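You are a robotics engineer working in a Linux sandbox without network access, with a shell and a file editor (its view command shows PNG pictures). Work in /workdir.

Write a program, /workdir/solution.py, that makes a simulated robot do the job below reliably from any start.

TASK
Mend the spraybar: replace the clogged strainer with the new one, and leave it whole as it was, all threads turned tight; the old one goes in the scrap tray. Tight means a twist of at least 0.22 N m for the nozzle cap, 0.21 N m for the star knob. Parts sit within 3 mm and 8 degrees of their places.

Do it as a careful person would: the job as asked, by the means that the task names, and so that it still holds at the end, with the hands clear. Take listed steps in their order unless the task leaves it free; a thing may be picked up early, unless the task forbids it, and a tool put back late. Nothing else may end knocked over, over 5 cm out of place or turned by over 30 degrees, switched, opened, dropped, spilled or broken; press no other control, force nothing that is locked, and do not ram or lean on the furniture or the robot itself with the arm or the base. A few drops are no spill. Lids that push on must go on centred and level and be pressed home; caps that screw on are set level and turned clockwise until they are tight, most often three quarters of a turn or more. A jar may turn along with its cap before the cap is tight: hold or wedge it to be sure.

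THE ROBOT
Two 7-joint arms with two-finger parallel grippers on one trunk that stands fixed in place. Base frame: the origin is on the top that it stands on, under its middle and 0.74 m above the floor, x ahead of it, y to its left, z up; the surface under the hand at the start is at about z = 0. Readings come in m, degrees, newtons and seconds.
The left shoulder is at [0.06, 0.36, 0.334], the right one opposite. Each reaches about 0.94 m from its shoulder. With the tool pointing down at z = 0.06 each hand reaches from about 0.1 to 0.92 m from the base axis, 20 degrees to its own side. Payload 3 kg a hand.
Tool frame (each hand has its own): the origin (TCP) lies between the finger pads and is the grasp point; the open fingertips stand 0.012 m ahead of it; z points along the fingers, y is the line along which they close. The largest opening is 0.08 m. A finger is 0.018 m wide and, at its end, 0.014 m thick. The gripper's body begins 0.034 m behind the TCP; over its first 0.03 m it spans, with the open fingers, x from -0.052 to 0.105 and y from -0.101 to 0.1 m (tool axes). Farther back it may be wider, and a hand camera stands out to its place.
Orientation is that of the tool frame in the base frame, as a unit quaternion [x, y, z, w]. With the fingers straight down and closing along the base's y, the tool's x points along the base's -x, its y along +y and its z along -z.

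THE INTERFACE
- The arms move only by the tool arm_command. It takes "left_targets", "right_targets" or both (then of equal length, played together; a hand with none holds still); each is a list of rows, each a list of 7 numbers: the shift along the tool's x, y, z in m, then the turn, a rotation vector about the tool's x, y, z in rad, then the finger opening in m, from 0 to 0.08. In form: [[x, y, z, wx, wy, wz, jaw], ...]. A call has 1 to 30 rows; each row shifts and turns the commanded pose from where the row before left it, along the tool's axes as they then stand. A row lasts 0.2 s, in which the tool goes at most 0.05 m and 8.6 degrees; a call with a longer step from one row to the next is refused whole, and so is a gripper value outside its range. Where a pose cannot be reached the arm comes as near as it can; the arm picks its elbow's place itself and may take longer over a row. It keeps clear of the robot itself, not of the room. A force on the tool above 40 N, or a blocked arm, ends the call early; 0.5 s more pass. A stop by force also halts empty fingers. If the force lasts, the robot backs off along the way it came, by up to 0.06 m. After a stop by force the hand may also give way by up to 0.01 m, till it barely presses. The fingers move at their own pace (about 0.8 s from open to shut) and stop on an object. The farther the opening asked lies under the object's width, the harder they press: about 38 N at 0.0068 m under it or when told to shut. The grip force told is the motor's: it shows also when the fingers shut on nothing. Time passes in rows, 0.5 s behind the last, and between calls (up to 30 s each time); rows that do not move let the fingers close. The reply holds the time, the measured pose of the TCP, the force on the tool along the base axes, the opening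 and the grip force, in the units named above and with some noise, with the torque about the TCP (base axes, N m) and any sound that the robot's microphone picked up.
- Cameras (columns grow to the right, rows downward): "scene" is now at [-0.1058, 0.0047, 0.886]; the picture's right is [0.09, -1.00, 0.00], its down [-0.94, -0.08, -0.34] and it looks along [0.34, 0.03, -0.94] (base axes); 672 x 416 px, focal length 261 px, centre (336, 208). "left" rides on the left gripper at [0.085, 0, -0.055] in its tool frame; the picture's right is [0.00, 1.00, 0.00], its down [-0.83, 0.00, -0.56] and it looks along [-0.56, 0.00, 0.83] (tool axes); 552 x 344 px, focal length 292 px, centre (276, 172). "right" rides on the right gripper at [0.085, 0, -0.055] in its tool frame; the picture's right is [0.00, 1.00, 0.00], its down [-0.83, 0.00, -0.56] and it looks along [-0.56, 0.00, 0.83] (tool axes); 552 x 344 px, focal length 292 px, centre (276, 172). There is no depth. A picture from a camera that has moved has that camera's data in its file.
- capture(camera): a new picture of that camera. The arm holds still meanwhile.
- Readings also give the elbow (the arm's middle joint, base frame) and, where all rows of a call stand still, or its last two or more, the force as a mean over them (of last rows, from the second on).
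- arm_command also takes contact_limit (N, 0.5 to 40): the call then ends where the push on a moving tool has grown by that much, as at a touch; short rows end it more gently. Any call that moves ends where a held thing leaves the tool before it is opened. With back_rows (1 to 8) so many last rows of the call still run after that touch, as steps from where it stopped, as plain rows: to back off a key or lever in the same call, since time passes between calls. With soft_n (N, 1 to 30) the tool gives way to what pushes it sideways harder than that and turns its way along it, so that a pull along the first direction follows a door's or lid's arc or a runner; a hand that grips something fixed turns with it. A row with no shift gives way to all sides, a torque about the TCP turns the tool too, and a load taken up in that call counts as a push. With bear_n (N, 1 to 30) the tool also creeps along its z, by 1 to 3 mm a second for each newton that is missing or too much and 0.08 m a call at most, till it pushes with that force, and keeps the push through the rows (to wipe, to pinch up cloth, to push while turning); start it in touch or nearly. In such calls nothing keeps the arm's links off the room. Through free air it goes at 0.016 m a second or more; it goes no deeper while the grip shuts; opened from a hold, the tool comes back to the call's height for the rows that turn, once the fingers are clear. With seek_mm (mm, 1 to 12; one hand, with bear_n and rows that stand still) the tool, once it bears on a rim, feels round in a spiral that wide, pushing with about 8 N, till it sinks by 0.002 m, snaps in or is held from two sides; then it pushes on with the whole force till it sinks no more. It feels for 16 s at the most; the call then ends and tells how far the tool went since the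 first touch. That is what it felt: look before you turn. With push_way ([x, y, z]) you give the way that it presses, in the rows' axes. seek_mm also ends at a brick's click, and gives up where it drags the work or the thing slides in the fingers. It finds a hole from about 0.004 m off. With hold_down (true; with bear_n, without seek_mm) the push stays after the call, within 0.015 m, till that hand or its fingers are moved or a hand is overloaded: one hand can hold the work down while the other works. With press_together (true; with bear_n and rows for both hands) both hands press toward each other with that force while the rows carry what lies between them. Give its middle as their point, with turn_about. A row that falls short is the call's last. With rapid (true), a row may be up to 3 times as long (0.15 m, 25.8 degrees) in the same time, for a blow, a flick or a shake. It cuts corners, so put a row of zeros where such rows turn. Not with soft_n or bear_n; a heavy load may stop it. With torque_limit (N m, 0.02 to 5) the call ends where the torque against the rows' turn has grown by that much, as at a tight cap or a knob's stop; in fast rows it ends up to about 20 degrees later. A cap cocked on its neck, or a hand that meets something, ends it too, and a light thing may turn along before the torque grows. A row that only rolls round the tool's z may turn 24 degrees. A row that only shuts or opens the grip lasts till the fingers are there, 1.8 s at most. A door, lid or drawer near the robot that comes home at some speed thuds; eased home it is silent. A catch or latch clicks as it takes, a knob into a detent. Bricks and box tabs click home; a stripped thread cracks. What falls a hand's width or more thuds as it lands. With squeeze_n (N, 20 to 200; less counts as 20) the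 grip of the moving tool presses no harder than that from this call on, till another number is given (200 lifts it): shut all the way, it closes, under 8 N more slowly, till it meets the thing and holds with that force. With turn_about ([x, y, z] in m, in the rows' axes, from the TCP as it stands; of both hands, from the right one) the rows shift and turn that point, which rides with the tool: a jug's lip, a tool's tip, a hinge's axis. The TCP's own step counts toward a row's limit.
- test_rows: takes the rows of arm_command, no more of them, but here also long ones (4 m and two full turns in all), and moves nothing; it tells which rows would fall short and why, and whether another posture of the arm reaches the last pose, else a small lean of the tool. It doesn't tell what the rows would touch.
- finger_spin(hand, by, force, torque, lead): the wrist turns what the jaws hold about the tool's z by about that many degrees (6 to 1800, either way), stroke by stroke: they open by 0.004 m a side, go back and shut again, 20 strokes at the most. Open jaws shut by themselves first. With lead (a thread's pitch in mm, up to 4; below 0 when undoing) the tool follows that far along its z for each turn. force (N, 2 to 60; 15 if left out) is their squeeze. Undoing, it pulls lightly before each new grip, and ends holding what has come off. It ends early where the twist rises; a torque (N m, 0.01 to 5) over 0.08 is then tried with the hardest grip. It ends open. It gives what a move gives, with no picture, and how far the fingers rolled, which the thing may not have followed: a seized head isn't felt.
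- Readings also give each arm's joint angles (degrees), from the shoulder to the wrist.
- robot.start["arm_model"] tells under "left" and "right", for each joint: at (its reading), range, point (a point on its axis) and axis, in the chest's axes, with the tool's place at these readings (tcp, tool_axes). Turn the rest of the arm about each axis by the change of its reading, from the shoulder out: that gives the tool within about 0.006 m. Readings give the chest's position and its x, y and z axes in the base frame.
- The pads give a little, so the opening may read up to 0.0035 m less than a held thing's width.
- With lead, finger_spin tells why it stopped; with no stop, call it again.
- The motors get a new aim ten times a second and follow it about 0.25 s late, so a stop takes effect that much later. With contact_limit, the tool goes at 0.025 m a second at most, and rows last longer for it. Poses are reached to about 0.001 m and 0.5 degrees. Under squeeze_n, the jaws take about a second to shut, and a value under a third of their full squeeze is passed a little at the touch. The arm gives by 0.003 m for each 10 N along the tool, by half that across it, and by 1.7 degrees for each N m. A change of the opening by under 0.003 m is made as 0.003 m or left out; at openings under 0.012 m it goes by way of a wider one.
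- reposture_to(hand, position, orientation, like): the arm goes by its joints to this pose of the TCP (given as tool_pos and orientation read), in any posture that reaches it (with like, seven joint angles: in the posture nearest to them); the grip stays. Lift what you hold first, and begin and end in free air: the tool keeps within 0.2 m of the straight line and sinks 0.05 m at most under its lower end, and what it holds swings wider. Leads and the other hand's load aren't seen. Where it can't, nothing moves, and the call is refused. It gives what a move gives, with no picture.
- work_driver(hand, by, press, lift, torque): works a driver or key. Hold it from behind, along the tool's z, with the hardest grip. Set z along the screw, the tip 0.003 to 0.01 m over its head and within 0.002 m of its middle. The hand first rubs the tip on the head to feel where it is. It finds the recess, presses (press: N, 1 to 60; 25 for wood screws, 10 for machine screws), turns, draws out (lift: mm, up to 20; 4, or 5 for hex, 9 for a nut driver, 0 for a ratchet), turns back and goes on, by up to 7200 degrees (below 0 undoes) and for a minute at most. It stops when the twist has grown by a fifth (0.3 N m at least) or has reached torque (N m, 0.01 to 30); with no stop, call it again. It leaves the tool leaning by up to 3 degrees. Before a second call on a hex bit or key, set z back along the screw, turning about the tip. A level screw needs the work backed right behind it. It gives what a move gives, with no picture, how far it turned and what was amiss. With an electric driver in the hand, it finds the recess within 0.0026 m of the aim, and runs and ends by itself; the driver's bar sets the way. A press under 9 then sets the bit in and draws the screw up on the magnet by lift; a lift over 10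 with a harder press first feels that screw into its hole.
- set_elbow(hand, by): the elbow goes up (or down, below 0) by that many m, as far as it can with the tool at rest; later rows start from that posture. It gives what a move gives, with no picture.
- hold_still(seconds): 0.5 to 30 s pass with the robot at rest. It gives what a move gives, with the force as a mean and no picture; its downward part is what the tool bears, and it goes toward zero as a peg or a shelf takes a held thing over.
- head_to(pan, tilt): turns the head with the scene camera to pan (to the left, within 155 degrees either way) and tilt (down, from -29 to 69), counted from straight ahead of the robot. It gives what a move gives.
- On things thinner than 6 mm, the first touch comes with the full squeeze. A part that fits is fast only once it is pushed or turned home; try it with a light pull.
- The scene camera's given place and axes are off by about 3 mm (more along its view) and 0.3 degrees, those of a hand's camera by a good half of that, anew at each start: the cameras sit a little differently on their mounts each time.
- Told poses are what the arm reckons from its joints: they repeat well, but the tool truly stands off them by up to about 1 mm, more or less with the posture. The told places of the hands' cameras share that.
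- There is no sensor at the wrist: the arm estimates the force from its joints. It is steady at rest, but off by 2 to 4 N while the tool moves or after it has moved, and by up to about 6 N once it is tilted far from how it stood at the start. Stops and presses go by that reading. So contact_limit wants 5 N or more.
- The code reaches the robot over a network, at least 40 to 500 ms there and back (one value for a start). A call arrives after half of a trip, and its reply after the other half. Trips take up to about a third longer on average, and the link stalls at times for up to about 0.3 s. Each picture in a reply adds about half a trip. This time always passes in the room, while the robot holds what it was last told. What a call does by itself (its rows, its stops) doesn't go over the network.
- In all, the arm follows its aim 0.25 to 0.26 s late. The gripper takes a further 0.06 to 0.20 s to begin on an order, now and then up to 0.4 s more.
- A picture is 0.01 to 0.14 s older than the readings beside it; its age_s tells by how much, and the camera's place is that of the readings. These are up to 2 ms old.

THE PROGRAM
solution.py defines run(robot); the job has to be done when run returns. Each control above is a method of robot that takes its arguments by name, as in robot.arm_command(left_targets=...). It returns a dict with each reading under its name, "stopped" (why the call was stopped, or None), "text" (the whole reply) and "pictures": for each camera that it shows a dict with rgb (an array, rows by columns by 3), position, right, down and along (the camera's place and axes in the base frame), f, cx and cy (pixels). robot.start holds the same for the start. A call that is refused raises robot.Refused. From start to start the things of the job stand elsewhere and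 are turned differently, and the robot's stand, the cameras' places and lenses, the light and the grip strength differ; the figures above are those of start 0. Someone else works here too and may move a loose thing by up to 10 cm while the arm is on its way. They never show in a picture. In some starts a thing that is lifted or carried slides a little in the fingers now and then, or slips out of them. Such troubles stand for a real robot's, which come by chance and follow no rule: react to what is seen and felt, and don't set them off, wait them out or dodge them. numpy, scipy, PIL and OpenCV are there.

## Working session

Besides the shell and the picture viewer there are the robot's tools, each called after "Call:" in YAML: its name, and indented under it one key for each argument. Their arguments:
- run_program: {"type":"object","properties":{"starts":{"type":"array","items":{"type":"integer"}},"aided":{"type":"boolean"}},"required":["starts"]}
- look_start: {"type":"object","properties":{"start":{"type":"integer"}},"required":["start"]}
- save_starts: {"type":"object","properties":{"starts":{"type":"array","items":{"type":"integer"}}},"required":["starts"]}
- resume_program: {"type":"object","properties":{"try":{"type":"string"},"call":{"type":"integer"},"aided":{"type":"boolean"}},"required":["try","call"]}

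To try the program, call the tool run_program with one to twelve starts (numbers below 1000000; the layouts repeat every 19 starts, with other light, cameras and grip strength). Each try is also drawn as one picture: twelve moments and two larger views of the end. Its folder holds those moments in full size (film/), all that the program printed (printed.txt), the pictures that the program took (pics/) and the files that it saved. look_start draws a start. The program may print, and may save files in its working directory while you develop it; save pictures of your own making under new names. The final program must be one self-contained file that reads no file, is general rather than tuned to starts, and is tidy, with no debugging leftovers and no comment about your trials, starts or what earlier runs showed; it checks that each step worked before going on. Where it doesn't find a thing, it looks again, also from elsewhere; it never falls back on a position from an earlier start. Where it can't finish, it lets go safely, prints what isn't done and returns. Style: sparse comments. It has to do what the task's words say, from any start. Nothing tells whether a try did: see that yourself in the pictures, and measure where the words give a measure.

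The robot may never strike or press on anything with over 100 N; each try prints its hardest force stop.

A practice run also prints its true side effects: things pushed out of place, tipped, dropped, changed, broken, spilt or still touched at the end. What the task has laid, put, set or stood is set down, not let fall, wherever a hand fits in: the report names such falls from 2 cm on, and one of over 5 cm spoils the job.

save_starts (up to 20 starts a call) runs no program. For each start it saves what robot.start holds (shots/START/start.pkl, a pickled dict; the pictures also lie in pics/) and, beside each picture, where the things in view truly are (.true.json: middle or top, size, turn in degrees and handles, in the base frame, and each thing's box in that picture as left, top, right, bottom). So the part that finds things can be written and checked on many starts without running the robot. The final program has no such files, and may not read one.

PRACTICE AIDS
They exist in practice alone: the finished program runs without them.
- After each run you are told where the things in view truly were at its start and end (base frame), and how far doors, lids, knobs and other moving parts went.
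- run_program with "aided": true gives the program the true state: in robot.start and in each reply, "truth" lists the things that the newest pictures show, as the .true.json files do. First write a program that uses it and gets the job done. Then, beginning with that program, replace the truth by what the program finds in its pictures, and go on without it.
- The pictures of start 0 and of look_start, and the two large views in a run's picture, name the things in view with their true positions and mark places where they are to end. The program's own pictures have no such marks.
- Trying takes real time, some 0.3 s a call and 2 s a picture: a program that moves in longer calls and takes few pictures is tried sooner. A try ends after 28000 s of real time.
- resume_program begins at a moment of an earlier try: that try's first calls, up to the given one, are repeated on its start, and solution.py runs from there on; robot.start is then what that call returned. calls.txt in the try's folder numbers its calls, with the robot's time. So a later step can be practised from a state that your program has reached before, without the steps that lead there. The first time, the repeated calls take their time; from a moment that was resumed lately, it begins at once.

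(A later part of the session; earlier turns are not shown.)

```bash
cd /workdir/dev && cat parts.py find.py
```

```text
@dataclass(frozen=True)
class Kind:
    """The shape of a thing; heights count along its axis from its foot."""
    height: float
    radius: float
    colour: str = ''
    length: float = 0.0   # of things that aren't round
    rings: tuple = ()     # (height, radius) of the circles that outline its coloured portion
    grip: float = 0.0     # height of the TCP in an upright grip
    lowest: float = 0.0   # height that the fingertips stay above
    width: float = 0.0    # between the jaws
    seat: float = 0.0     # height of its foot over the bench when it is in place
    entry: float = 0.0    # how far above that it first meets the bar
    thread: float = 0.0   # how far above that its thread starts
    pitch: float = 0.0    # mm a turn
    lying: tuple = ()     # slope of its axis and height of its foot when it lies on its side


KNOB = Kind(0.018, 0.016, 'gold', rings=((0.018, 0.0083),), grip=0.016, lowest=0.003, width=0.031,
            seat=0.096, entry=0.010, thread=0.007, pitch=1.25)
CAP = Kind(0.029, 0.017, 'gold', rings=((0.0, 0.017), (0.025, 0.017), (0.029, 0.013)), grip=0.023, lowest=0.008,
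           width=0.034, seat=0.061, entry=0.041, thread=0.008, pitch=3.0, lying=(0, 0.017))
TIP = Kind(0.024, 0.0105, 'gold', rings=((0.0, 0.004), (0.005, 0.0105), (0.008, 0.0105), (0.021, 0.0063), (0.024, 0.0045)),
           grip=0.0215, lowest=0.009, width=0.0125, seat=0.078, entry=0.005, lying=(-15, 0.012))
STRAINER = Kind(0.034, 0.0105, 'blue', rings=((0.0235, 0.0065), (0.0255, 0.0105), (0.034, 0.0105)), grip=0.0375, lowest=0.02,
                width=0.021, seat=0.049, entry=0.026, lying=(8, 0.0067))
CLOGGED = replace(STRAINER, colour='brown', rings=STRAINER.rings[1:], grip=0.0388, lowest=0.0266)
GUARD = Kind(0.013, 0.025, length=0.412, grip=0.014, lowest=0.0015, width=0.05, seat=0.083, entry=0.023)
TRAY = Kind(0.028, 0.055, 'red', length=0.13)
BLOCK = Kind(0.03, 0.035, 'wood', length=0.09)

STUDS = np.array([-0.188, 0.188])
NOZZLES = np.array([-0.135, -0.045, 0.045, 0.135])


def circle(radius, z=0.0, count=24):
    angles = np.arange(count) * 2 * np.pi / count
    return np.stack([radius * np.cos(angles), radius * np.sin(angles), np.full(count, z)], 1)


def lattice(*ranges):
    return np.stack(np.meshgrid(*ranges, indexing='ij'), -1).reshape(-1, len(ranges))


class Part:
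    """A loose thing: where its foot is, how it is turned, and where on the bar it belongs."""

    def __init__(self, name, kind):
        self.name, self.kind = name, kind
        self.foot, self.axes, self.seat, self.mounted = None, np.eye(3), None, False
        self.half = np.array([kind.length / 2 or kind.radius, kind.radius, kind.height / 2])
        x, y, levels = self.half[0], self.half[1], (0.0, kind.height)
        if kind.length:
            self.skin = lattice(np.linspace(-x, x, 25), [-y, 0, y], [0.0])
            self.outline = lattice([-x + 0.002, x - 0.002], [-y + 0.002, y - 0.002], levels)
        else:
            self.skin = np.vstack([circle(y, z, 8) for z in levels])
            self.outline = np.vstack([circle(r, z) for z, r in kind.rings])

    def assign(self, place, axes, mounted=True):
        self.seat, self.seat_axes = np.array([place[0], place[1], self.kind.seat]), axes
        if mounted:
            self.foot, self.axes, self.mounted = self.seat, axes, True
        return self

    @property
    def middle(self):
        return self.foot + self.axes[:, 2] * self.half[2]

    @property
    def upright(self):
        return self.axes[2, 2] > 0.95

    def box(self):
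        return self.middle, self.axes, self.half


DIRECTIONS = circle(1.0)[:, :2]
BLEED = -0.2


def fit_outline(view, patch, part, pose_of, start, spread):
    """Fits the pose's parameters so that the part's outline matches the patch; gives them and the misfit."""
    reach = patch @ DIRECTIONS.T
    usable = view.inside(patch[reach.argmax(0)])
    if usable.sum() < 12:
        return np.array(start), np.inf

    def misses(x):
        foot, axes = pose_of(x)
        model = (view.project(foot + part.outline @ axes.T) @ DIRECTIONS.T).max(0)
        return np.r_[(model + BLEED - reach.max(0))[usable], (x - start) / spread]

    fit = least_squares(misses, start, loss='soft_l1', f_scale=0.7, x_scale=spread, max_nfev=30)
    size = np.ptp(reach, axis=0).mean()
    return fit.x, np.abs(fit.fun[:-len(start)]).mean() / (0.6 + 0.02 * size)


def resting_poses(kind):
    """(Slope of the axis, height of the foot, headings to try) for each way that it can rest."""
    ways = [(90, 0.0, (0, 60, 120) if kind.length else (0,))]
    if kind.lying:
        ways.append((*kind.lying, range(0, 360, 60)))
    return ways


def find_resting(view, part, near=None, within=np.inf, others=()):
    """(Misfit, foot, axes) of the patch that looks most like the part on the bench."""
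    best = np.inf, None, None
    taken = [(view.project(point), view.f * radius / np.linalg.norm(point - view.at)) for point, radius in others]
    span_of = np.linalg.norm(np.ptp(part.outline, axis=0))
    mask = view.mask(part.kind.colour)
    for patch in view.blobs(mask):
        centre = (patch.min(0) + patch.max(0)) / 2
        place = view.on_level(centre, part.outline[:, 2].mean())
        size = np.linalg.norm(np.ptp(patch, axis=0)) * ((place - view.at) @ view.axes[:, 2]) / view.f
        if not 0.5 < size / span_of < 1.6 or (near is not None and apart(place, near) > within):
            continue
        if any(np.linalg.norm(centre - pixel) < radius for pixel, radius in taken):
            continue
        for slope, z, headings in resting_poses(part.kind):
            def pose_of(x):
                axes = about_z(x[2]) @ about_y(90 - slope)
                return np.array([x[0], x[1], z]) - axes[:, 2] * [1, 1, 0] * part.outline[:, 2].mean(), axes
            for start in headings:
                x, misfit = fit_outline(view, patch, part, pose_of, [*place[:2], start], [0.1, 0.1, 400.0])
                if slope != 90:
                    foot, axes = pose_of(x)
                    end = view.lookup(mask.view(np.uint8), view.project(foot + circle(0.003, 0.0015, 6) @ axes.T))
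                    misfit += 0.15 if end.any() else 0.6
                if misfit < best[0]:
                    best = misfit, *pose_of(x)
    return best


def patch_at(view, part, foot, axes, margin):
    """The largest patch of the part's colour within the margin round where it should show."""
    pixels = view.project(foot + part.outline @ axes.T)
    grow = view.f * margin / ((foot - view.at) @ view.axes[:, 2])
    window = np.zeros(view.hue.shape, np.uint8)
    corners = (pixels[:, None] + grow * DIRECTIONS).reshape(-1, 2).clip(-2000, 2000)
    cv2.fillConvexPoly(window, cv2.convexHull(corners.astype(np.int32)), 1)
    return max(view.blobs(view.mask(part.kind.colour) & (window > 0)), key=len, default=None)


def find_level(view, part, foot, margin=0.008):
    """The foot of an upright part near the given one and at its height, and the misfit."""
    patch = patch_at(view, part, foot, np.eye(3), margin)
    if patch is None:
        return foot, np.inf
    x, misfit = fit_outline(view, patch, part, lambda x: (foot + [*x, 0], np.eye(3)), [0.0, 0.0], [0.1, 0.1])
    return foot + [*x, 0], misfit


def slid(p, R, foot, axes, x):
    """The pose of a held part after it slid along the tool's x and z and swung about its y by x."""
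    x = np.asarray(x)
    swing = R @ about_y(x[..., 2]) @ R.T
    pivot = p + 0.005 * R[:, 2]
    return pivot + swing @ (foot - pivot) + x[..., :1] * R[:, 0] + x[..., 1:2] * R[:, 2], swing @ axes


def find_bar(view):
    """(Count of brass spots that fit, middle, heading) for the row of knobs and tips."""
    spots = [view.on_level(p.mean(0), 0.104) for p in view.blobs(view.mask('gold'), 8) if len(p) < 70]
    marks = np.sort(np.r_[STUDS, NOZZLES])
    best = 0, None, None
    for a, b in permutations(spots, 2):
        along = unit(b - a)
        for first, second in combinations(marks, 2):
            if along[1] > 0 and second - first > 0.2 and abs(apart(a, b) - second + first) < 0.012:
                middle = (a + b) / 2 - along * (first + second) / 2
                miss = apart((middle + np.outer(marks, along))[:, None], np.array(spots)).min(1)
                count = np.maximum(0, 1 - (miss / 0.012) ** 2).sum()
                if count > best[0]:
                    best = count, middle * [1, 1, 0], heading(along)
    return best


def edge_match(view, feet, axes, edges, gap, signed=True, lowest_row=np.inf):
    """For each pose, the summed step in whiteness across the edges (point, outward) that are in view."""
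    points, outside = (feet[:, None] + e @ axes.transpose(0, 2, 1) for e in (edges[0], edges[0] + 0.001 * edges[1]))
    pixels = view.project(points)
    across = view.project(outside) - pixels
    across *= gap / (np.linalg.norm(across, axis=-1, keepdims=True) + 1e-9)
    inner, outer = (view.lookup(view.white, pixels + way * across) for way in (-1, 1))
    step = (inner - outer) / (inner + outer + 0.05)
    seen = view.inside(pixels, gap) & ((pixels[..., 1] < lowest_row) | (np.abs(pixels[..., 0] - view.centre[0]) < 70))
    step = np.tanh(step / 0.1) if signed else np.tanh(np.abs(step) / 0.06)
    return (step * seen).sum(1), seen.sum(1)


def climb(score, start, steps, reach, rounds):
    """Searches a grid of parameters for the best score, then ever finer ones round the best."""
    best, steps = np.array(start, float), np.array(steps, float)
    for level in range(rounds):
        grid = best + lattice(*[np.arange(-n, n + 1) for n in (reach if level == 0 else (2, 2, 2))]) * steps / 2 ** level
        scores = np.concatenate([score(chunk, level) for chunk in np.array_split(grid, len(grid) // 1500 + 1)])
        best = grid[scores.argmax()]
    return best, scores.max()


def line_edge(a, b, outward, count):
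    return np.linspace(a, b, count), np.tile(np.array(outward, float), (count, 1))


def joined(edges):
    return tuple(np.vstack(column) for column in zip(*edges))


LEAFLET_SLOPE = np.array([0.0, -0.134, 0.265])
LEAFLET_EDGES = joined([line_edge((-0.205, 0, 0), (0.205, 0, 0), (0, 1, 0), 24)] + [
    line_edge((x, 0, 0), 0.45 * LEAFLET_SLOPE + (x, 0, 0), (np.sign(x), 0, 0), 9) for x in (-0.21, 0.21)])
GUARD_EDGES = joined(
    [line_edge((-0.2, y, 0.013), (0.2, y, 0.013), (0, np.sign(y), 0), 40) for y in (-0.025, 0.025)]
    + [line_edge((x, -0.02, 0.013), (x, 0.02, 0.013), (np.sign(x), 0, 0), 10) for x in (-0.206, 0.206)]
    + [(circle(r, 0.013, 20) + (x, 0, 0), -circle(1.0, 0, 20)) for xs, r in ((NOZZLES, 0.009), (STUDS, 0.0065)) for x in xs])


def flat_poses(x):
    return x * [1, 1, 0], about_z(x[:, 2])


def find_leaflet(views, middle, axes):
    """Pose of the standing leaflet's lower edge behind the bar, or None."""
    def score(x, level):
        return sum(edge_match(view, *flat_poses(x), LEAFLET_EDGES, max(1.5, 6 / 2 ** level), lowest_row=240)[0]
                   for view in views)
    start = middle - 0.2 * axes[:, 1]
    x, match = climb(score, [*start[:2], heading(axes[:, 0])], [0.016, 0.016, 4.0], (11, 16, 9), 4)
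    return (x * [1, 1, 0], about_z(x[2])) if match > 20 else None


def find_guard(view, foot, axes, within):
    """(Share of its edges that show, foot, axes) of the guard on the bench."""
    scale = np.linalg.norm(foot - view.at) / view.f
    step = max(within / 14, 1.5 * scale)

    def score(x, level):
        total, count = edge_match(view, *flat_poses(x), GUARD_EDGES, max(1.5, 0.8 * step / scale / 2 ** level), lowest_row=240)
        return total / (count + 20)
    reach = int(within / step) + 1
    x, match = climb(score, [*foot[:2], heading(axes[:, 0])], [step, step, np.degrees(step / 0.15)], (reach,) * 3, 5)
    return match, x * [1, 1, 0], about_z(x[2])
```

```bash
cd /workdir/dev && cat room.py job.py
```

```text
HAND = np.vstack([
    lattice([-0.02, 0, 0.02], np.linspace(-0.102, 0.102, 15), [-0.034]),
    lattice([-0.032, 0.032], np.linspace(-0.102, 0.102, 11), [-0.06, -0.1]),
    lattice([-0.054, -0.037], np.linspace(-0.03, 0.03, 5), [-0.038, -0.095]),
    lattice([0.05, 0.075, 0.093, 0.112], [-0.02, 0, 0.02], [-0.046, -0.09]),
    circle(0.088, -0.11, 12), circle(0.088, -0.155, 12)])


def fingers(opening):
    tips = lattice([-0.009, 0.009], [opening / 2, opening / 2 + 0.014], [0.012, 0.0, -0.012])
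    shanks = lattice([-0.0105, 0.0105], [opening / 2 + 0.026], [-0.028])
    one = np.vstack([tips, shanks])
    return np.vstack([one, one * [1, -1, 1]])


def span(low, high, origin=np.zeros(3), axes=np.eye(3)):
    """A box (middle, axes, half sizes) from two corners given in a frame."""
    low, high = np.array(low, float), np.array(high, float)
    return origin + axes @ (low + high) / 2, axes, (high - low) / 2


class Room:
    """Boxes round everything that the arms have to keep clear of."""

    def __init__(self, hubs):
        self.things = {'mast': [span((-0.06, -0.048, 0), (0.058, 0.048, 0.14)),
                                span((-0.06, -0.035, 0), (0.03, 0.035, 1.0))]}
        self.bases = {}
        for name, hub in hubs.items():
            foot = hub * [1, 1, 0]
            self.things[name] = [span((-0.15, -0.098, 0), (0.012, 0.098, 0.06), foot)] + [
                span((-0.068, -0.029, 0), (0.068, 0.029, 0.2), foot, about_z(a)) for a in (0, 45, 90, 135)]
            self.bases[name] = span((-0.09, -0.09, 0.2), (0.08, 0.09, 0.43), foot)
        self.parts = []

    def add_bar(self, origin, axes, opened=None):
        """The bar's frame has x along it, toward the left, and y toward the robot."""
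        def box(x, half_x, half_y, top):
            return span((x - half_x, -half_y, 0), (x + half_x, half_y, top), origin, axes)
        self.things['bar'] = [box(-0.015, 0.228, 0.012, 0.051)] + [
            part for x in STUDS for part in (box(x, 0.015, 0.038, 0.056), box(x, 0.008, 0.008, 0.106))]
        self.things['necks'] = [box(x, 0.013, 0.016, 0.075) for x in NOZZLES]
        self.things['nozzles'] = [part for x in NOZZLES if x != opened
                                  for part in (box(x, 0.017, 0.017, 0.09), box(x, 0.007, 0.007, 0.102))]
        # Behind the bar: stock at the back of the bench, the wall, and the shelf with its brackets.
        self.things['back'] = [span((-2, -1, 0), (2, -0.36, 0.21), origin, axes),
                               span((-2, -1, 0), (2, -0.52, 2), origin, axes),
                               span((-2, -1, 0.66), (2, -0.32, 2), origin, axes),
                               span((-2, -1, 0.57), (2, -0.42, 2), origin, axes)]

    def add_leaflet(self, foot, axes):
        leaning = axes @ turn([np.arctan2(-LEAFLET_SLOPE[1], LEAFLET_SLOPE[2]), 0, 0])
        self.things['leaflet'] = [span((-0.215, -0.05, 0), (0.215, 0.004, 0.3), foot, leaning),
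                                  span((-0.215, -0.2, 0), (0.215, -0.1, 0.19), foot, axes)]

    def boxes(self, arm=None, without=()):
        boxes = [box for name, group in self.things.items() if name not in without for box in group]
        boxes += [box for name, box in self.bases.items() if name != arm]
        return boxes + [part.box() for part in self.parts if part.foot is not None and part not in without]

    @staticmethod
    def distance(points, boxes, beyond=0.1):
        """From each point to the nearest box, up to `beyond`."""
        flat = points.reshape(-1, 3).astype(np.float32)
        nearest = np.full(len(flat), beyond, np.float32)
        corners = np.array([flat.min(0), flat.max(0)])
        for middle, axes, half in boxes:
            extent = np.abs(axes) @ half + beyond
            if (corners[0] > middle + extent).any() or (corners[1] < middle - extent).any():
                continue
            out = np.abs((flat - np.float32(middle)) @ np.float32(axes)) - np.float32(half)
            np.maximum(out, 0, out=out)
            np.minimum(nearest, np.sqrt(np.einsum('ij,ij->i', out, out)), out=nearest)
        return nearest.reshape(points.shape[:-1])

    def clearance(self, p, R, points, boxes):
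        """Of tool-frame points at each pose."""
        placed = p[:, None] + points @ R.transpose(0, 2, 1)
        return self.distance(placed, boxes, 0.04).min(1)

    def strain(self, arm, p, R, q=None):
        """Joint angles for each pose and a cost, which is infinite where the arm can't go."""
        chain = arm.chain
        q, good = chain.inverse(p, R, q)
        joints = chain.forward(q)[2]
        share = np.linspace(0, 1, 6)[:, None, None]
        links = np.concatenate([joints[:, 3] + share * (joints[:, 5] - joints[:, 3]), joints[None, :, 6]])
        boxes = [box for name in ('back', 'leaflet', 'mast') for box in self.things.get(name, ())]
        boxes += [box for name, box in self.bases.items() if name != arm.name]
        good &= self.distance(links, boxes).min(0) > 0.065
        slack = np.minimum(q - chain.low, chain.high - q)
        cost = np.maximum(0, 18 - slack).sum(1) / 26 + (np.abs(q[:, 4]) + np.abs(q[:, 2])) / 200
        return q, np.where(good, cost, np.inf)

    def route(self, arm, p1, R1, q1, points, boxes, floor):
        """Poses from the arm's to (p1, R1) that pass over everything, no higher than need be."""
        p0, R0 = arm.told
        poses = [(p0, R0)] + arm.sweep(p0, R0, arm.q, p1, R1, q1)
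        p, R = (np.array(v) for v in zip(*poses))
        lowest = -(points @ R[:, 2, :, None])[..., 0].min(1)
        p[:, 2] = lowest + floor
        if floor > 0.03:
            p[:, 2] = np.maximum(p[:, 2], min(p0[2], p1[2]))
        waiting = np.arange(len(p))
        while len(waiting):
            if p[:, 2].max() > 0.37:
                return None
            waiting = waiting[self.clearance(p[waiting], R[waiting], points, boxes) < 0.016]
            p[waiting, 2] += 0.008
        z = np.r_[p0[2], p[:, 2], p1[2]]
        z = np.maximum(np.maximum(z[:-2], z[1:-1]), z[2:])
        steps = np.arange(len(z))
        p[:, 2] = (z - 0.035 * np.abs(steps[:, None] - steps)).max(1)
        if not np.isfinite(self.strain(arm, p, R)[1]).all():
            return None
        return [(p[0], R[0])] * 2 + list(zip(p[1:], R[1:])) + [(p[-1], R[-1]), (p1, R1)]


YAWS = np.arange(0.0, 360.0, 15.0)
BENCH = lattice(np.arange(6, 66), np.arange(-72, 73), [0]).reshape(60, -1, 3) * 0.01
SURVEY = {'right': (((0.47, -0.38), 10), ((0.30, -0.03), 25)), 'left': (((0.45, 0.45), 12), ((0.29, 0.22), 27))}
HOVER = 0.035
TWIST = 0.4


class Lost(Trouble):
    """The part is not in the hand, or not where it was thought to be."""


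def looking_at(point, distance, R):
    """Where the TCP is when the hand's camera has the point in the middle of its picture."""
    return point - R @ (CAMERA_AT + distance * CAMERA_ALONG)


def tightness(clearance, least):
    return np.where(clearance < least, np.inf, 3 * np.maximum(0, 1 - clearance / 0.022) ** 2)


class Job:
    def __init__(self, robot):
        self.arms = [Arm(robot, 'right'), Arm(robot, 'left')]
        self.room = Room({arm.name: arm.chain.shoulder for arm in self.arms})
        self.arm = self.held = self.hold = None
        self.knobs = [Part('right knob', KNOB), Part('left knob', KNOB)]
        self.guard, self.cap, self.tip = Part('guard', GUARD), Part('cap', CAP), Part('tip', TIP)
        self.old, self.new = Part('clogged strainer', CLOGGED), Part('new strainer', STRAINER)
        self.tray, self.block = Part('tray', TRAY), Part('block', BLOCK)
        self.room.parts = [*self.knobs, self.guard, self.cap, self.tip, self.old, self.new, self.tray, self.block]

    # Moving about

    def use(self, arm):
        if arm is not self.arm:
            if self.arm:
                self.home()
                self.arm.posture(PARKED_JOINTS)
            self.arm = arm
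            arm.posture(READY_JOINTS)

    def home(self):
        self.go(*(v[0] for v in self.arm.chain.forward(READY_JOINTS)[:2]))
        self.arm.posture(READY_JOINTS)

    def route(self, p, R):
        arm = self.arm
        points = [HAND, fingers(arm.opening if self.held else arm.jaw)]
        if self.held:
            points.append(self.hold[0] + self.held.skin @ self.hold[1].T)
        q = arm.chain.inverse(p, R)[0][0]
        boxes = self.room.boxes(arm.name, [self.held])
        return self.room.route(arm, p, R, q, np.vstack(points), boxes, 0.018 if self.held else 0.04)

    def go(self, p, R, jaw=None):
        arm = self.arm
        arm.jaw = arm.jaw if jaw is None else jaw
        for _ in range(2):
            poses = self.route(p, R)
            if poses is None:
                raise Trouble(f'no way to {p.round(2)}')
            arrived = arm.follow(poses)
            self.feel_hold()
            if arrived:
                return
            arm.move(np.maximum(arm.p, [-1, -1, 0.2]))
            arm.posture(arm.chain.inverse(arm.p, arm.R)[0][0])
        raise Trouble(f'could not get to {p.round(2)}')

    def rate(self, arm, p, R, points, without=(), least=0.003):
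        """A cost for each pose, infinite where the hand doesn't fit or reach."""
        cost = tightness(self.room.clearance(p, R, points, self.room.boxes(arm.name, without)), least)
        cost[p[:, 2] + (R[:, 2] @ HAND.T).min(1) < 0.006] = np.inf
        fits = np.isfinite(cost)
        if fits.any():
            cost[fits] += self.room.strain(arm, p[fits], R[fits])[1]
        return cost

    # Looking

    def survey(self):
        for arm in self.arms:
            hub, z = arm.chain.shoulder, np.clip(arm.p[2], 0.30, 0.35)
            out = unit((arm.p - hub) * [1, 1, 0])
            arm.follow([(np.r_[(arm.p - 0.03 * out)[:2], z], arm.R), (np.r_[(hub + 0.37 * out)[:2], 0.34], arm.R)], jaw=0.08)
        self.arms[1].posture(PARKED_JOINTS)
        views = []
        for arm in self.arms:
            if self.arm:
                self.arm.posture(PARKED_JOINTS)
            self.arm = arm
            arm.posture(READY_JOINTS)
            for place, tilt in SURVEY[arm.name]:
                arm.move(looking_at(np.r_[place, 0], 0.54, facing(0, tilt)), facing(0, tilt))
                views.append(arm.look())
            arm.posture(READY_JOINTS)
        count, middle, yaw = max(map(find_bar, views), key=lambda found: found[0])
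        if count < 3.3:
            raise Trouble('the spraybar was not found')
        self.set_bar(middle, about_z(yaw))
        leaflet = find_leaflet(views, middle, self.bar_axes)
        if leaflet:
            self.room.add_leaflet(*leaflet)
        for part in (self.tray, self.block, self.new):
            self.spot(part, views)
        self.bare = np.zeros(BENCH.shape[:2], bool)
        for view in views:
            pixels = view.project(BENCH)
            self.bare |= view.inside(pixels) & (pixels[..., 1] < 245) & (view.lookup(view.saturation, pixels) < 0.15)

    def set_bar(self, middle, axes):
        self.bar, self.bar_axes = middle, axes
        self.room.add_bar(middle, axes)
        for part, x in zip((*self.knobs, self.guard), (*STUDS, 0.0)):
            part.assign(middle + x * axes[:, 0], axes, mounted=part.seat is None or part.mounted)

    def lookalikes(self, part):
        """Places and radii of other things of the part's colour."""
        others = [(other.foot + other.axes[:, 2] * other.outline[:, 2].mean(), 0.012) for other in self.room.parts
                  if other is not part and other.foot is not None and other.kind.colour == part.kind.colour]
        if part.kind.colour == 'gold':
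            others += [(self.bar + self.bar_axes @ [x, 0, z], 0.012) for x in NOZZLES for z in (0.075, 0.098)]
            others.append((self.bar + self.bar_axes @ [-0.228, 0, 0.04], 0.015))
        return others

    def spot(self, part, views, within=np.inf):
        """Notes where the part rests, if one of the pictures shows it."""
        if part.kind is GUARD:
            match, foot, axes = max((find_guard(view, part.foot, part.axes, min(within, 0.2)) for view in views),
                                    key=lambda found: found[0])
            found = match > 0.3
        else:
            misfit, foot, axes = min((find_resting(view, part, part.foot, within, self.lookalikes(part)) for view in views),
                                     key=lambda found: found[0])
            found = misfit < 1.2 and self.on_bench(foot)
            if found and part.upright and axes[2, 2] > 0.95 and not part.kind.length:
                axes = part.axes
        if found:
            part.foot, part.axes = foot, axes
        return found

    def on_bench(self, point):
        boxes = self.room.things.get('leaflet', []) + self.room.things['back']
        return abs(point[1]) < 0.75 and self.room.distance(point + 0.01 * UP, boxes) > 0

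    def view_of(self, point, distance, yaws=YAWS, tilts=(0, 15, 30)):
        """A picture of the point from the handiest direction, or None if there is none."""
        turns = lattice(yaws, tilts)
        R = facing(turns[:, 0], turns[:, 1])
        p = looking_at(point, distance, R)
        points = np.vstack([HAND, fingers(0.08)])
        camera = p + R @ CAMERA_AT
        sight = point + np.linspace(0.035 / distance, 1, 40)[:, None, None] * (camera - point)
        hidden = self.room.distance(sight, self.room.boxes(without=self.room.parts) + (
            [self.guard.box()] if self.guard.mounted else [])).min(0) < 0.008
        cost = np.array([self.rate(arm, p, R, points, least=0.012) + 2.0 * hidden + 0.5 * (p[:, 2] > 0.3) + (
            np.linalg.norm(turn_of(R @ arm.R.T), axis=1) / 6 if arm is self.arm else 1.5) for arm in self.arms])
        cost[:, p[:, 2] > 0.36] = np.inf
        which, best = np.unravel_index(cost.argmin(), cost.shape)
        if not np.isfinite(cost.min()):
            return None
        self.use(self.arms[which])
        self.go(p[best], R[best], jaw=0.08)
        return self.arm.look()

    def search(self, part):
        """Looks for a part, from close by its last place first and then farther afield."""
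        last = self.bar + 0.2 * self.bar_axes[:, 0] if part.foot is None else part.foot * [1, 1, 0]
        looks = [(last, 0.3, YAWS)] + [(last, 0.4, YAWS[k:k + 6]) for k in range(0, 24, 6)]
        looks += [(self.bar + self.bar_axes @ [x, y, 0], 0.45, YAWS) for y in (0.08, -0.12) for x in (0.3, 0.0, -0.3)]
        for point, distance, yaws in looks:
            view = self.view_of(point, distance, yaws)
            if view and self.spot(part, [view]):
                for thing in (self.tray, self.block):
                    self.spot(thing, [view], 0.15)
                return
        raise Trouble(f'the {part.name} was not found')

    def calibrate(self, knob):
        """Finds how the hand's camera sits from pictures of a knob all round, and with that the knob's place."""
        arm, top = self.arm, knob.foot + KNOB.height * UP
        middle = arm.chain.bearing(top)[0] + arm.chain.side * (arm.chain.low[6] + arm.chain.high[6]) / 2
< truncated lines 303-336 >
...ice(heading(axis) + np.array([0, 180]), np.arange(-25, 55, 5)), 0.0018
        else:
            turns = lattice(heading(axis) + np.array([90, 270]), tilts)
            contact, lowest, width = part.middle, 0.0018, kind.height + 0.002
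        R = facing(turns[:, 0], turns[:, 1])
        lean = np.abs(np.sin(np.radians(turns[:, 1:])))
        p = contact - R[:, :, 2] * (0.008 - 0.005 * lean if part.upright else 0.003)
        p[:, 2] = np.maximum(p[:, 2], lowest - 0.012 * R[:, 2, 2] + 0.009 * lean[:, 0])
        cost = 1.6 * lean[:, 0]
        if not crosswise:
            p, R, cost = (np.concatenate(v) for v in zip(*[
                (p + shift * np.cross(axis, UP), R, cost + 100 * abs(shift)) for shift in (0, -0.004, 0.004)]))
        return p, R, width, cost

    def placings(self, arm, part, hold, feet, axes):
        """Poses of the tool that bring a part so held to the given ones, and their costs."""
        R = axes @ hold[1].T
        p = feet - R @ hold[0]
        without = [part, 'nozzles'] if part.kind is GUARD else [part]
        return p, R, self.rate(arm, p, R, HAND, without)

    def goals(self, part, goal):
        if goal == 'tray':
            feet = self.tray.foot + lattice([-0.03, 0, 0.03], [-0.02, 0, 0.02], [0.004]) @ self.tray.axes.T
            rest = (part.axes, 0.0 if part.upright else part.foot[2])
            return (np.repeat(feet + rest[1] * UP, 12, 0), np.tile(about_z(YAWS[::2]) @ rest[0], (len(feet), 1, 1)))
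        yaws = np.array([0.0, 180.0]) if part.kind in (GUARD, TIP) else YAWS
        return np.tile(part.seat, (len(yaws), 1)), about_z(yaws) @ part.seat_axes

    def choose_grip(self, part, goal, crosswise=True):
        """The best arm, pose and width for a grip from which the same hand can reach the goal."""
        p, R, width, base = self.grips(part, crosswise)
        points = HAND if part.mounted else np.vstack([HAND, fingers(width + 0.012)])
        without = [part, 'nozzles'] if part.kind is GUARD else [part]
        best, onward = (np.inf, None), {}
        for arm in self.arms:
            cost = base + self.rate(arm, p, R, points, without, 0.002) + (arm is not self.arm) * 0.6
            for k in np.argsort(cost):
                if cost[k] >= best[0]:
                    break
                hold = R[k].T @ (part.foot - p[k]), R[k].T @ part.axes
                key = arm, tuple(hold[1][:, [2, 0 if part.kind in (GUARD, TIP) else 2]].round(2).flat)
                if key not in onward:
                    onward[key] = self.placings(arm, part, hold, *self.goals(part, goal))[2].min() if goal else 0.0
                if cost[k] + onward[key] < best[0]:
                    best = cost[k] + onward[key], (arm, p[k], R[k], width)
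        return best[1]

    def take(self, part, goal):
        """Grips a part and lifts it clear; tells whether this grip will do for the goal."""
        for _ in range(6):
            if part.foot is None:
                self.search(part)
            direct = self.choose_grip(part, goal)
            grip = direct or self.choose_grip(part, None) or (not part.upright and self.choose_grip(part, None, False))
            if not grip:
                raise Trouble(f'no hand fits at the {part.name}')
            arm, p, R, width = grip
            self.use(arm)
            self.go(p + HOVER * UP, R, jaw=min(0.08, width + 0.03))
            foot, axes = part.foot, part.axes
            if not part.mounted:
                view = arm.look()
                if not self.spot(part, [view], 0.012 if part.kind is GUARD else 0.15):
                    self.search(part)
                    continue
                change = part.axes @ axes.T
                if apart(part.foot, foot) > 0.008 or np.linalg.norm(turn_of(change)) > 0.2:
                    continue
                change = about_z(heading(change[:, 0]))
                p, R = part.foot + change @ (p - foot), change @ R
            arm.move(p + HOVER / 2 * UP, R, jaw=width + 0.012)
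            if arm.move(p, step=0.004, contact_limit=12):
                arm.settle(p, R)
                arm.move(p, jaw=0.0, squeeze_n=40 if part.kind is GUARD else 25)
                if -0.005 < arm.opening - width < (0.01 if part.kind is TIP else 0.004):
                    self.grasped(part, part.foot, part.axes)
                    return bool(direct)
                arm.move(p, jaw=width + 0.012)
            arm.move(p + HOVER * UP, step=0.01)
        raise Trouble(f'could not grip the {part.name}')

    def grasped(self, part, foot, axes):
        arm = self.arm
        self.held, self.hold = part, (arm.R.T @ (foot - arm.p), arm.R.T @ axes)
        self.hold[0][1] -= (self.hold[0] + self.hold[1][:, 2] * part.half[2])[1]
        rise = part.kind.seat + part.kind.entry - foot[2] if part.mounted else 0.006
        self.look_at_hold(first=True)
        arm.shift((rise + 0.008) * UP, step=0.008)
        part.mounted = False
        self.feel_hold()

    def held_pose(self):
        return self.arm.p + self.arm.R @ self.hold[0], self.arm.R @ self.hold[1]

    def feel_hold(self):
        part = self.held
        if part:
            if self.arm.opening < 0.5 * part.kind.width:
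                self.held = None
                part.foot = self.arm.p * [1, 1, 0]
                raise Lost(f'the {part.name} slipped out')

    def look_at_hold(self, first=False):
        """Notes how the held part has slid in the fingers; tells whether it has."""
        arm, part = self.arm, self.held
        view = arm.look()
        foot, axes = self.held_pose()
        if part.kind is GUARD:
            return False
        patch = patch_at(view, part, foot, axes, 0.008)
        if patch is None:
            return False
        x, misfit = fit_outline(view, patch, part, lambda x: slid(arm.p, arm.R, foot, axes, x), [0.0] * 3, [0.002, 0.002, 3.0])
        self.slide = x, misfit
        return False

    # Setting down

    def let_go(self):
        arm, part = self.arm, self.held
        self.held = None
        arm.told = arm.p, arm.R
        arm.move(arm.p, jaw=min(0.08, arm.opening + 0.013))

    def free_places(self, part, shared):
        """Resting poses for the held part on bare bench, well apart from the rest; the nearest first."""
        upright = part.upright or self.hold[1][1, 2] ** 2 < 0.5
        foot, axes = self.held_pose()
        rest = about_z(heading(axes[:, 0])) if upright else part.axes
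        places = BENCH[::2, ::2].reshape(-1, 3) + (0.0 if upright else part.foot[2]) * UP
        for arm in self.arms if shared else [self.arm]:
            places = places[np.abs(apart(places, arm.chain.shoulder) - 0.555) < 0.2]
        turns = wrap(YAWS[::2])
        feet, axes = np.repeat(places, len(turns), 0), np.tile(about_z(turns) @ rest, (len(places), 1, 1))
        points = feet[:, None] + part.skin[::2] * [1, 1, 0] @ axes.transpose(0, 2, 1)
        cells = np.rint((points - BENCH[0, 0])[..., :2] / 0.01).astype(int).clip(0, np.array(self.bare.shape) - 1)
        room = self.room.distance(points, self.room.boxes(without=[part])).min(1)
        loose = [other.box() for other in self.room.parts if other is not part and other.foot is not None and not other.mounted]
        good = self.bare[cells[..., 0], cells[..., 1]].all(1) & (room > 0.02) & (self.room.distance(points, loose).min(1) > 0.04)
        if not self.new.mounted and self.new.foot is not None and part is not self.new:
            good &= apart(points, self.new.foot).min(1) > 0.1
        cost = 6 * apart(feet, part.seat) + 12 * np.maximum(0, 0.06 - room)
        cost += np.abs(np.tile(turns, len(places))) / (60 if part.kind is GUARD else 600)
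        order = np.argsort(np.where(good, cost, np.inf))[:min(good.sum(), 2500)]
        return feet[order], axes[order], cost[order]

    def park(self, part, shared=False):
        feet, axes, cost = self.free_places(part, shared)
        p, R, strain = self.placings(self.arm, part, self.hold, feet, axes)
        cost, options = cost + strain, []
        while np.isfinite(cost).any() and len(options) < 8:
            k = cost.argmin()
            poses = self.route(p[k] + 0.015 * UP, R[k])
            if poses:
                options.append((cost[k] + 8 * max(at[2] for at, _ in poses), k))
            cost[apart(feet, feet[k]) < 0.07] = np.inf
        if not options:
            raise Trouble(f'no room for the {part.name}')
        k = min(options)[1]
        self.set_down(part, p[k], R[k], feet[k], axes[k])

    def set_down(self, part, p, R, foot, axes):
        self.go(p + 0.012 * UP, R)
        self.look_at_hold()
        self.arm.move(p - 0.001 * UP, step=0.002, contact_limit=8)
        self.feel_hold()
        part.foot, part.axes = foot, axes
        self.let_go()
        self.arm.shift(HOVER * UP, step=0.012)
        self.spot(part, [self.arm.look()], 0.012 if part.kind is GUARD else 0.1)

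    def seat(self, part):
        """Lowers the held part into its place on the bar, feeling for the way in if it catches."""
        arm, kind = self.arm, part.kind
        p, R, cost = self.placings(arm, part, self.hold, *self.goals(part, 'seat'))
        across = np.abs(R[:, :, 0] @ self.bar_axes[:, 0])
        k = (cost + 0.3 * across + np.linalg.norm(turn_of(R @ arm.R.T), axis=1) / 20).argmin()
        p, R = p[k] + kind.thread * UP, R[k]
        above = p + (kind.entry - kind.thread + 0.007) * UP
        self.go(above, R)
        self.look_at_hold()
        arm.settle(above, R)
        arm.move(p - 0.002 * UP, step=0.0025, contact_limit=8)
        self.feel_hold()
        allowed = 0.012 if kind is STRAINER else 0.0025
        if arm.p[2] > p[2] + allowed:
            arm.follow([arm.told], rest=2, bear_n=8, seek_mm=4, push_way=(arm.told[1].T @ -UP).tolist())
            arm.told = arm.p, arm.R
        if arm.p[2] > p[2] + allowed:
            raise Trouble(f'the {part.name} does not go in')
        part.foot, part.axes, part.mounted = part.seat, R @ self.hold[1], True

    def bring(self, part, goal):
        """Takes a part to its goal: 'seat', 'tray', or None for a free place on the bench."""
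        for _ in range(6):
            try:
                if not self.held and not self.take(part, goal):
                    self.park(part, shared=True)
                    continue
                if goal == 'seat':
                    self.seat(part)
                elif goal == 'tray':
                    feet, axes = self.goals(part, goal)
                    p, R, cost = self.placings(self.arm, part, self.hold, feet, axes)
                    k = (cost + 15 * apart(feet, self.tray.foot)).argmin()
                    self.set_down(part, p[k], R[k], feet[k], axes[k])
                else:
                    self.park(part)
                return
            except Lost as trouble:
                print(trouble)
                self.arm.shift(0.03 * UP, jaw=0.08)
                self.search(part)
        raise Trouble(f'could not bring the {part.name} to its place')

    # Threads

    def upright_over(self, part, height):
        """Brings the handiest arm, fingers down and open, to a height over the part's seat."""
        R = facing(heading(self.bar_axes[:, 0]) + YAWS)
        p = np.tile(part.seat + height * UP, (len(R), 1))
        along = np.abs(R[:, :, 0] @ self.bar_axes[:, 0])
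        cost = np.array([self.rate(arm, p, R, HAND, [part]) + 0.3 * along + (arm is not self.arm) * 0.3 for arm in self.arms])
        if not np.isfinite(cost.min()):
            raise Trouble(f'the {part.name} is out of reach')
        which, k = np.unravel_index(cost.argmin(), cost.shape)
        self.use(self.arms[which])
        self.go(p[k], R[k], jaw=0.08)

    def unscrew(self, part):
        kind = part.kind
        self.upright_over(part, kind.grip + (0.07 if kind is KNOB else 0.03))
        arm = self.arm
        if kind is KNOB:
            place = self.calibrate(part)
        else:
            place, misfit = find_level(arm.look(), part, part.seat)
            place = place if misfit < 2 else part.seat
        part.assign(place, part.axes)
        arm.move(arm.told[0], jaw=kind.width + 0.016)
        arm.settle(part.seat + kind.grip * UP, arm.told[1])
        for _ in range(5):
            if 'come off' in arm.spin(by=-1080, force=30, torque=1.0, lead=-kind.pitch):
                rise = arm.p[2] - part.seat[2] - kind.grip
                self.grasped(part, np.r_[arm.p[:2], part.seat[2] + rise + 0.003], part.axes)
                return
        raise Trouble(f'the {part.name} does not come off')

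    def tighten(self, part):
        arm, kind = self.arm, part.kind
        self.held = None
        for _ in range(6):
            if 'torque asked' in arm.spin(by=1080, force=25, torque=TWIST, lead=kind.pitch):
                break
        arm.shift(HOVER * UP, step=0.012)
        arm.look()

    # The job

    def find_clogged(self):
        for x in (0.0, 0.08, -0.08):
            view = self.view_of(self.bar + self.bar_axes @ [x, 0, 0.05], 0.3)
            if view:
                tag = (view.on_level(np.argwhere(view.mask('orange'))[:, ::-1], 0.048) - self.bar) @ self.bar_axes
                along = tag[(np.abs(tag[:, 1]) < 0.035), 0]
                votes = (np.abs(along[:, None] - NOZZLES) < 0.04).sum(0)
                if votes.max() > 40 and votes.max() > 0.7 * votes.sum():
                    self.spot(self.new, [view], 0.12)
                    return NOZZLES[votes.argmax()]
        raise Trouble('the tag on the clogged nozzle was not found')

    def strip(self):
        for knob in self.knobs:
            self.unscrew(knob)
            self.bring(knob, None)
        right, left = (knob.seat * [1, 1, 0] for knob in self.knobs)
        self.bar, self.bar_axes = (left + right) / 2, about_z(heading(left - right))
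        self.room.add_bar(self.bar, self.bar_axes)
        self.guard.assign(self.bar, self.bar_axes)
        self.bring(self.guard, None)
        x = self.find_clogged()
        self.room.add_bar(self.bar, self.bar_axes, opened=x)
        for part in (self.cap, self.tip, self.old):
            part.assign(self.bar + x * self.bar_axes[:, 0], self.bar_axes)
        self.unscrew(self.cap)
        for part in (self.tip, self.old, self.new):
            part.assign(self.cap.seat, self.bar_axes, mounted=part is not self.new)
        self.bring(self.cap, None)
        self.bring(self.tip, None)

    def fit(self, part):
        self.bring(part, 'seat')
        if part.kind.thread:
            self.tighten(part)
        else:
            self.let_go()
            self.arm.shift(HOVER * UP, step=0.012)
            self.arm.look()

    def mend(self):
        self.survey()
        self.strip()
        self.bring(self.old, 'tray')
        for part in (self.new, self.tip, self.cap, self.guard, *self.knobs[::-1]):
            self.fit(part)
        self.home()


def run(robot):
    job = Job(robot)
    try:
        job.mend()
    except (Trouble, robot.Refused) as trouble:
        print('Not done:', trouble)
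```

```bash
cd /workdir/dev && cat log.py fake.py layouts.py ov.py mont.py; ls ../runs/017_start4 ../runs/017_start4/pics; cat ../runs/017_start4/log.txt; nproc; free -g
```

```text
import pickle, sys, time, traceback
np.set_printoptions(precision=4, suppress=True, linewidth=250)
_LOG = open('log.txt', 'w')
_print = print
def print(*a, **kw):
    _print(*a, **kw)
    if 'file' not in kw: _log('PRINT', *a)
_S = dict(n=0, job=None, calls=0)
_TRUE = {'right knob': 'star knob', 'left knob': 'star knob', 'guard': 'nozzle guard', 'cap': 'nozzle cap', 'tip': 'brass tip',
         'clogged strainer': 'clogged strainer', 'new strainer': 'new strainer', 'tray': 'scrap tray', 'block': 'strainer block'}
def _log(*a):
    print('[%d %4.0f]' % (_S['calls'], max(arm.reply['t'] for arm in _S['job'].arms)), *a, file=_LOG, flush=True)
def _truth(part, middle):
    c = [t for t in _S.get('truth') or [] if t['name'] == _TRUE[part.name] and 'centre' in t]
    return min(c, key=lambda t: np.linalg.norm(t['centre'] - middle), default=None)
def _cmp(part, foot, axes, R=np.eye(3)):
    m = foot + axes[:, 2] * part.half[2]; t = _truth(part, m)
    return '' if t is None else 'true-belief %s tilt %s/%.0f yaw %s/%.0f' % ((R.T @ (t['centre'] - m) * 1e3).round(1), t['tilt'], np.degrees(np.arccos(min(1, axes[2, 2]))), t['yaw'], heading(-axes[:, 0]))
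class _Robot:
    def __init__(self, robot): self._r = robot; self.start = robot.start; self.Refused = robot.Refused
    def __getattr__(self, name):
        def call(**kw):
            r = getattr(self._r, name)(**kw); _S['calls'] += 1
            if name == 'capture':
                job = _S['job']; arm = job.arms[kw['camera'] == 'left']; _S['truth'] = r.get('truth')
                why = sys._getframe(2).f_code.co_name
                r['state'] = dict(p=arm.p, R=arm.R, opening=arm.opening, gain=arm.gain, mount=arm.mount, held=job.held and job.held.name, hold=job.hold,
                                  parts={q.name: (q.foot, q.axes, q.mounted, q.seat) for q in job.room.parts})
                pickle.dump(r, open('s%03d_%s.pkl' % (_S['calls'], why), 'wb'))
            else:
                odd = [l[:150] for l in r['text'].split('\n') if not l.startswith(('t:', 'left_', 'right_', 'chest', 'head pan', 'left joints', 'right joints', 'stops so far', 'hardest press', 'strokes'))]
                if odd: _log('   !', sys._getframe(2).f_code.co_name, sys._getframe(3).f_code.co_name, odd)
            return r
        return call
def _wrap(name, after):
    inner = getattr(Job, name)
    def outer(self, *a, **kw):
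        out = inner(self, *a, **kw); after(self, out, *a, **kw); return out
    outer.__name__ = name
    setattr(Job, name, outer)
def _pose(arm): return '%s %s yaw %.0f tilt %.0f q %s' % (arm.name[0], arm.p.round(3), heading([arm.R[1, 1], -arm.R[0, 1]]), np.degrees(np.arcsin(arm.R[2, 0])), arm.q.round().astype(int))
_wrap('spot', lambda s, out, part, views, within=0: _log('spot', part.name, out, *((part.foot.round(3), _cmp(part, part.foot, part.axes) if len(views) == 1 else '') if out else ())))
_wrap('look_at_hold', lambda s, out, **kw: s.held and _log('hold', s.held.name, _pose(s.arm), 'op %.4f' % s.arm.opening, _cmp(s.held, *s.held_pose(), s.arm.R), 'fit', *[(np.array(x[0]) * [1e3, 1e3, 1]).round(1).tolist() + [round(float(x[1]), 2)] for x in [getattr(s, 'slide', ([0, 0, 0], 0))]], out or ''))
_wrap('calibrate', lambda s, out, knob: _log('calibrated', (s.arm.mount[:3] * 1e3).round(1), out))
_wrap('seat', lambda s, out, part: _log('seated', part.name, 'foot z %.4f' % s.held_pose()[0][2], 'F', s.arm.force))
_wrap('fit', lambda s, out, part: _log('FITTED', part.name, _cmp(part, part.seat, part.axes)))
_run = run
def run(robot):
    init = Job.__init__
    def keep(self, r): _S['job'] = self; init(self, r)
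    Job.__init__ = keep
    t = time.process_time()
    try: _run(_Robot(robot))
    except Exception as e: traceback.print_exc(file=_LOG); print('CRASH', repr(e))
    _log('cpu %.0f s' % (time.process_time() - t))
"""Kinematic dry run of the planner on the true layouts."""
import sys,pickle,time; sys.path.insert(0,'/workdir/dev')
from lib import *
import lib
from layouts import layout
np.set_printoptions(precision=3,suppress=True,linewidth=200)
EXTRA={9:(.317,.233)}
class Fake:
    class Refused(Exception): pass
    def __init__(s,n):
        s.start=pickle.load(open(f'/workdir/shots/{n}/start.pkl','rb')); s.state=dict(s.start); s.state['text']=''; s.state['stopped']=None
        s.ch={k:Chain(s.start,k) for k in('left','right')}; s.trace=[]; s.rows=0
    def put(s,h,p,R,q):
        s.state[h+'_tool_pos']=p; s.state[h+'_orientation']=Rotation.from_matrix(R).as_quat(); s.state[h+'_joint angles']=q
    def arm_command(s,**kw):
        h='left' if 'left_targets' in kw else 'right'; rows=kw[h+'_targets']
        p=np.array(s.state[h+'_tool_pos']); R=Rotation.from_quat(s.state[h+'_orientation']).as_matrix(); P=[];RR=[]
        for r in rows:
            assert np.linalg.norm(r[:3])<=.05 and np.linalg.norm(r[3:6])<=np.radians(8.6)
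            p=p+R@r[:3]; R=R@turn(r[3:6]); P.append(p); RR.append(R); s.trace.append((h,p,s.job.held and s.job.held.name)); s.rows+=1
        q,ok=s.ch[h].inverse(np.array(P),np.array(RR),margin=1)
        if not ok.all(): print('     (fake: IK fails at',np.array(P)[~ok][0],')')
        s.put(h,p,R,q[-1]); jaw=rows[-1][6]
        s.state[h+'_opening']=jaw if jaw>0 else s.width; s.state['text']=''
        return dict(s.state)
    def reposture_to(s,hand,position,orientation,like):
        s.put(hand,np.array(position),Rotation.from_quat(orientation).as_matrix(),np.array(like)); return dict(s.state)
    def finger_spin(s,hand,by,**kw):
        r=dict(s.state); r['text']='come off torque asked'; s.width=.032
        if by<0:
            r[hand+'_opening']=.032; r[hand+'_finger_force']=28; s.state[hand+'_tool_pos']=r[hand+'_tool_pos']=np.array(r[hand+'_tool_pos'])+[0,0,.009]
        return r
def pose(arm): return '%s %s y%.0f t%.0f q%s'%(arm.name[0],arm.p.round(3),heading([arm.R[1,1],-arm.R[0,1]]),np.degrees(np.arcsin(arm.R[2,0])),arm.q.round().astype(int))
class Dry(Job):
    verbose=True
    def survey(s):
        T=s.T; b=np.array(list(T['nozzle guard'])[0])*[1,1,0]; s.set_bar(b,about_z(90))
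        s.arm=s.arms[1]; s.arm.posture(READY_JOINTS); s.arms[0].posture(PARKED_JOINTS)
        L=list(T['leaflet'].values())[0]; A=about_z(L['yaw']+180); s.room.add_leaflet(np.array(L['centre'])*[1,1,0]+.0965*A[:,1],A)
        s.tray.foot=b+[0,-.335,0]; s.block.foot=b+[-.01,.29,0]
        for t in T.get('strainer block',{}).values(): s.block.foot=np.array(t['centre'])*[1,1,0]; s.block.axes=about_z(t['yaw']+90)
        c=s.strainer or (list(T['new strainer'])[0] if 'new strainer' in T else EXTRA.get(s.n,(b[0]-.07,b[1]+.2)))
        s.new.foot=np.array([c[0],c[1],0])
        if s.n==11 and not s.strainer: s.new.axes=about_y(82); s.new.foot=np.array(c)-.017*s.new.axes[:,2]
        s.bare=np.ones(BENCH.shape[:2],bool)
    def spot(s,*a,**k): return True
    def look_at_hold(s,**k): return False
    def calibrate(s,knob): return knob.seat
    def find_clogged(s): s.view_of(s.bar+[0,0,.05],.3); return .045
    def grips(s,part,*a):
        out=super().grips(part,*a); s.robot.width=out[2]; return out
    def grasped(s,part,*a):
        if s.verbose and (s.verbose>1 or part in(s.new,s.old)): print('   take',part.name,pose(s.arm))
        super().grasped(part,*a)
    def let_go(s):
        if s.verbose and (s.verbose>1 or s.held in(s.new,s.old,s.guard)): print('   put ',s.held.name,pose(s.arm))
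        super().let_go()
    def in_place(s,*a,**k): return True
Arm.look=lambda s:None
lib.find_level=lambda v,p,f,m=0:(f,0)
def dry(n,verbose=1,strainer=None):
    r=Fake(n); j=Dry(r); r.job=j; j.robot=r; j.T=layout(n); j.n=n; j.verbose=verbose; j.strainer=strainer; t=time.time()
    print('layout',n)
    try: j.mend()
    except Trouble as e: print('   TROUBLE',e)
    z={}
    for h,p,w in r.trace:
        if w: z[w]=max(z.get(w,0),p[2])
    print('   rows',r.rows,'cpu %.0f'%(time.time()-t),'top',{k[:5]:round(float(v),2) for k,v in z.items()})
    return r,j
if __name__=='__main__':
    for n in sys.argv[2:]: dry(int(n),int(sys.argv[1]))
import json,glob,numpy as np,cv2
def layout(s):
    T={}
    for f in glob.glob(f'/workdir/shots/{s}/pics/*.true.json'):
        d=json.load(open(f))
        d=d if isinstance(d,list) else d.get('things',d)
        for t in d: T.setdefault(t['name'],{})[tuple(t.get('centre',t.get('top',t.get('middle'))))]=t
    return T
if __name__=='__main__':
    for s in range(19):
        T=layout(s)
        print(s,{k:[(c[:2],t.get('yaw')) for c,t in v.items()] for k,v in T.items() if k in('leaflet','new strainer','nozzle guard','clogged strainer') or k not in ('brass tip','nozzle cap','star knob','scrap tray')})
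import pickle,numpy as np,cv2
def load(f):
    r=pickle.load(open(f,'rb')); return list(r['pictures'].values())[0], r
def proj(p,P):
    d=np.atleast_2d(P)-p['position']; z=d@p['along']
    return np.stack([p['cx']+p['f']*(d@p['right'])/z,p['cy']+p['f']*(d@p['down'])/z],1)
def canvas(p,sc): return cv2.resize(np.ascontiguousarray(p['rgb'][...,::-1]),None,fx=sc,fy=sc,interpolation=cv2.INTER_CUBIC)
def line(im,p,P,sc,col,closed=False):
    if ((np.array(P)-p['position'])@p['along']).min()<0.02: return
    cv2.polylines(im,[(proj(p,P)*sc*16-8).astype(np.int32)],closed,col,1,cv2.LINE_AA,4)
def box(im,p,lo,hi,sc,col=(0,255,255)):
    for z in (lo[2],hi[2]): line(im,p,[[lo[0],lo[1],z],[hi[0],lo[1],z],[hi[0],hi[1],z],[lo[0],hi[1],z]],sc,col,True)
    for x in (lo[0],hi[0]):
        for y in (lo[1],hi[1]): line(im,p,[[x,y,lo[2]],[x,y,hi[2]]],sc,col)
def ring(im,p,c,r,sc,col=(255,0,255)):
    a=np.linspace(0,2*np.pi,40); line(im,p,np.array(c)+r*np.stack([np.cos(a),np.sin(a),0*a],1),sc,col)
import sys
from PIL import Image, ImageDraw
out=sys.argv[1]; cols=int(sys.argv[2]); sc=float(sys.argv[3]); fs=sys.argv[4:]
ims=[Image.open(f).convert('RGB') for f in fs]
w=int(max(i.width for i in ims)*sc); h=int(max(i.height for i in ims)*sc)
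M=Image.new('RGB',(w*cols,h*((len(ims)+cols-1)//cols)))
for k,(im,f) in enumerate(zip(ims,fs)):
    im=im.resize((int(im.width*sc),int(im.height*sc)),Image.LANCZOS)
    ImageDraw.Draw(im).text((3,3),'/'.join(f.split('/')[-3:]),fill=(255,255,0))
    M.paste(im,((k%cols)*w,(k//cols)*h))
M.save(out)
../runs/017_start4:
calls.txt
film
film.png
pics
printed.txt
s006_survey.pkl
s008_survey.pkl
s013_survey.pkl
s015_survey.pkl
s019_calibrate.pkl
s021_calibrate.pkl
s023_calibrate.pkl
s025_calibrate.pkl
s034_look_at_hold.pkl
solution.py

../runs/017_start4/pics:
000_left.json
000_left.png
000_right.json
000_right.png
000_scene.json
000_scene.png
007_right.json
007_right.png
010_right.json
010_right.png
017_left.json
017_left.png
019_left.json
019_left.png
024_left.json
024_left.png
026_left.json
026_left.png
029_left.json
029_left.png
031_left.json
031_left.png
044_left.json
044_left.png
2
               total        used        free      shared  buff/cache   available
Mem:               3           0           3           0           0           3
Swap:              0           0           0cat: ../runs/017_start4/log.txt: No such file or directory
```

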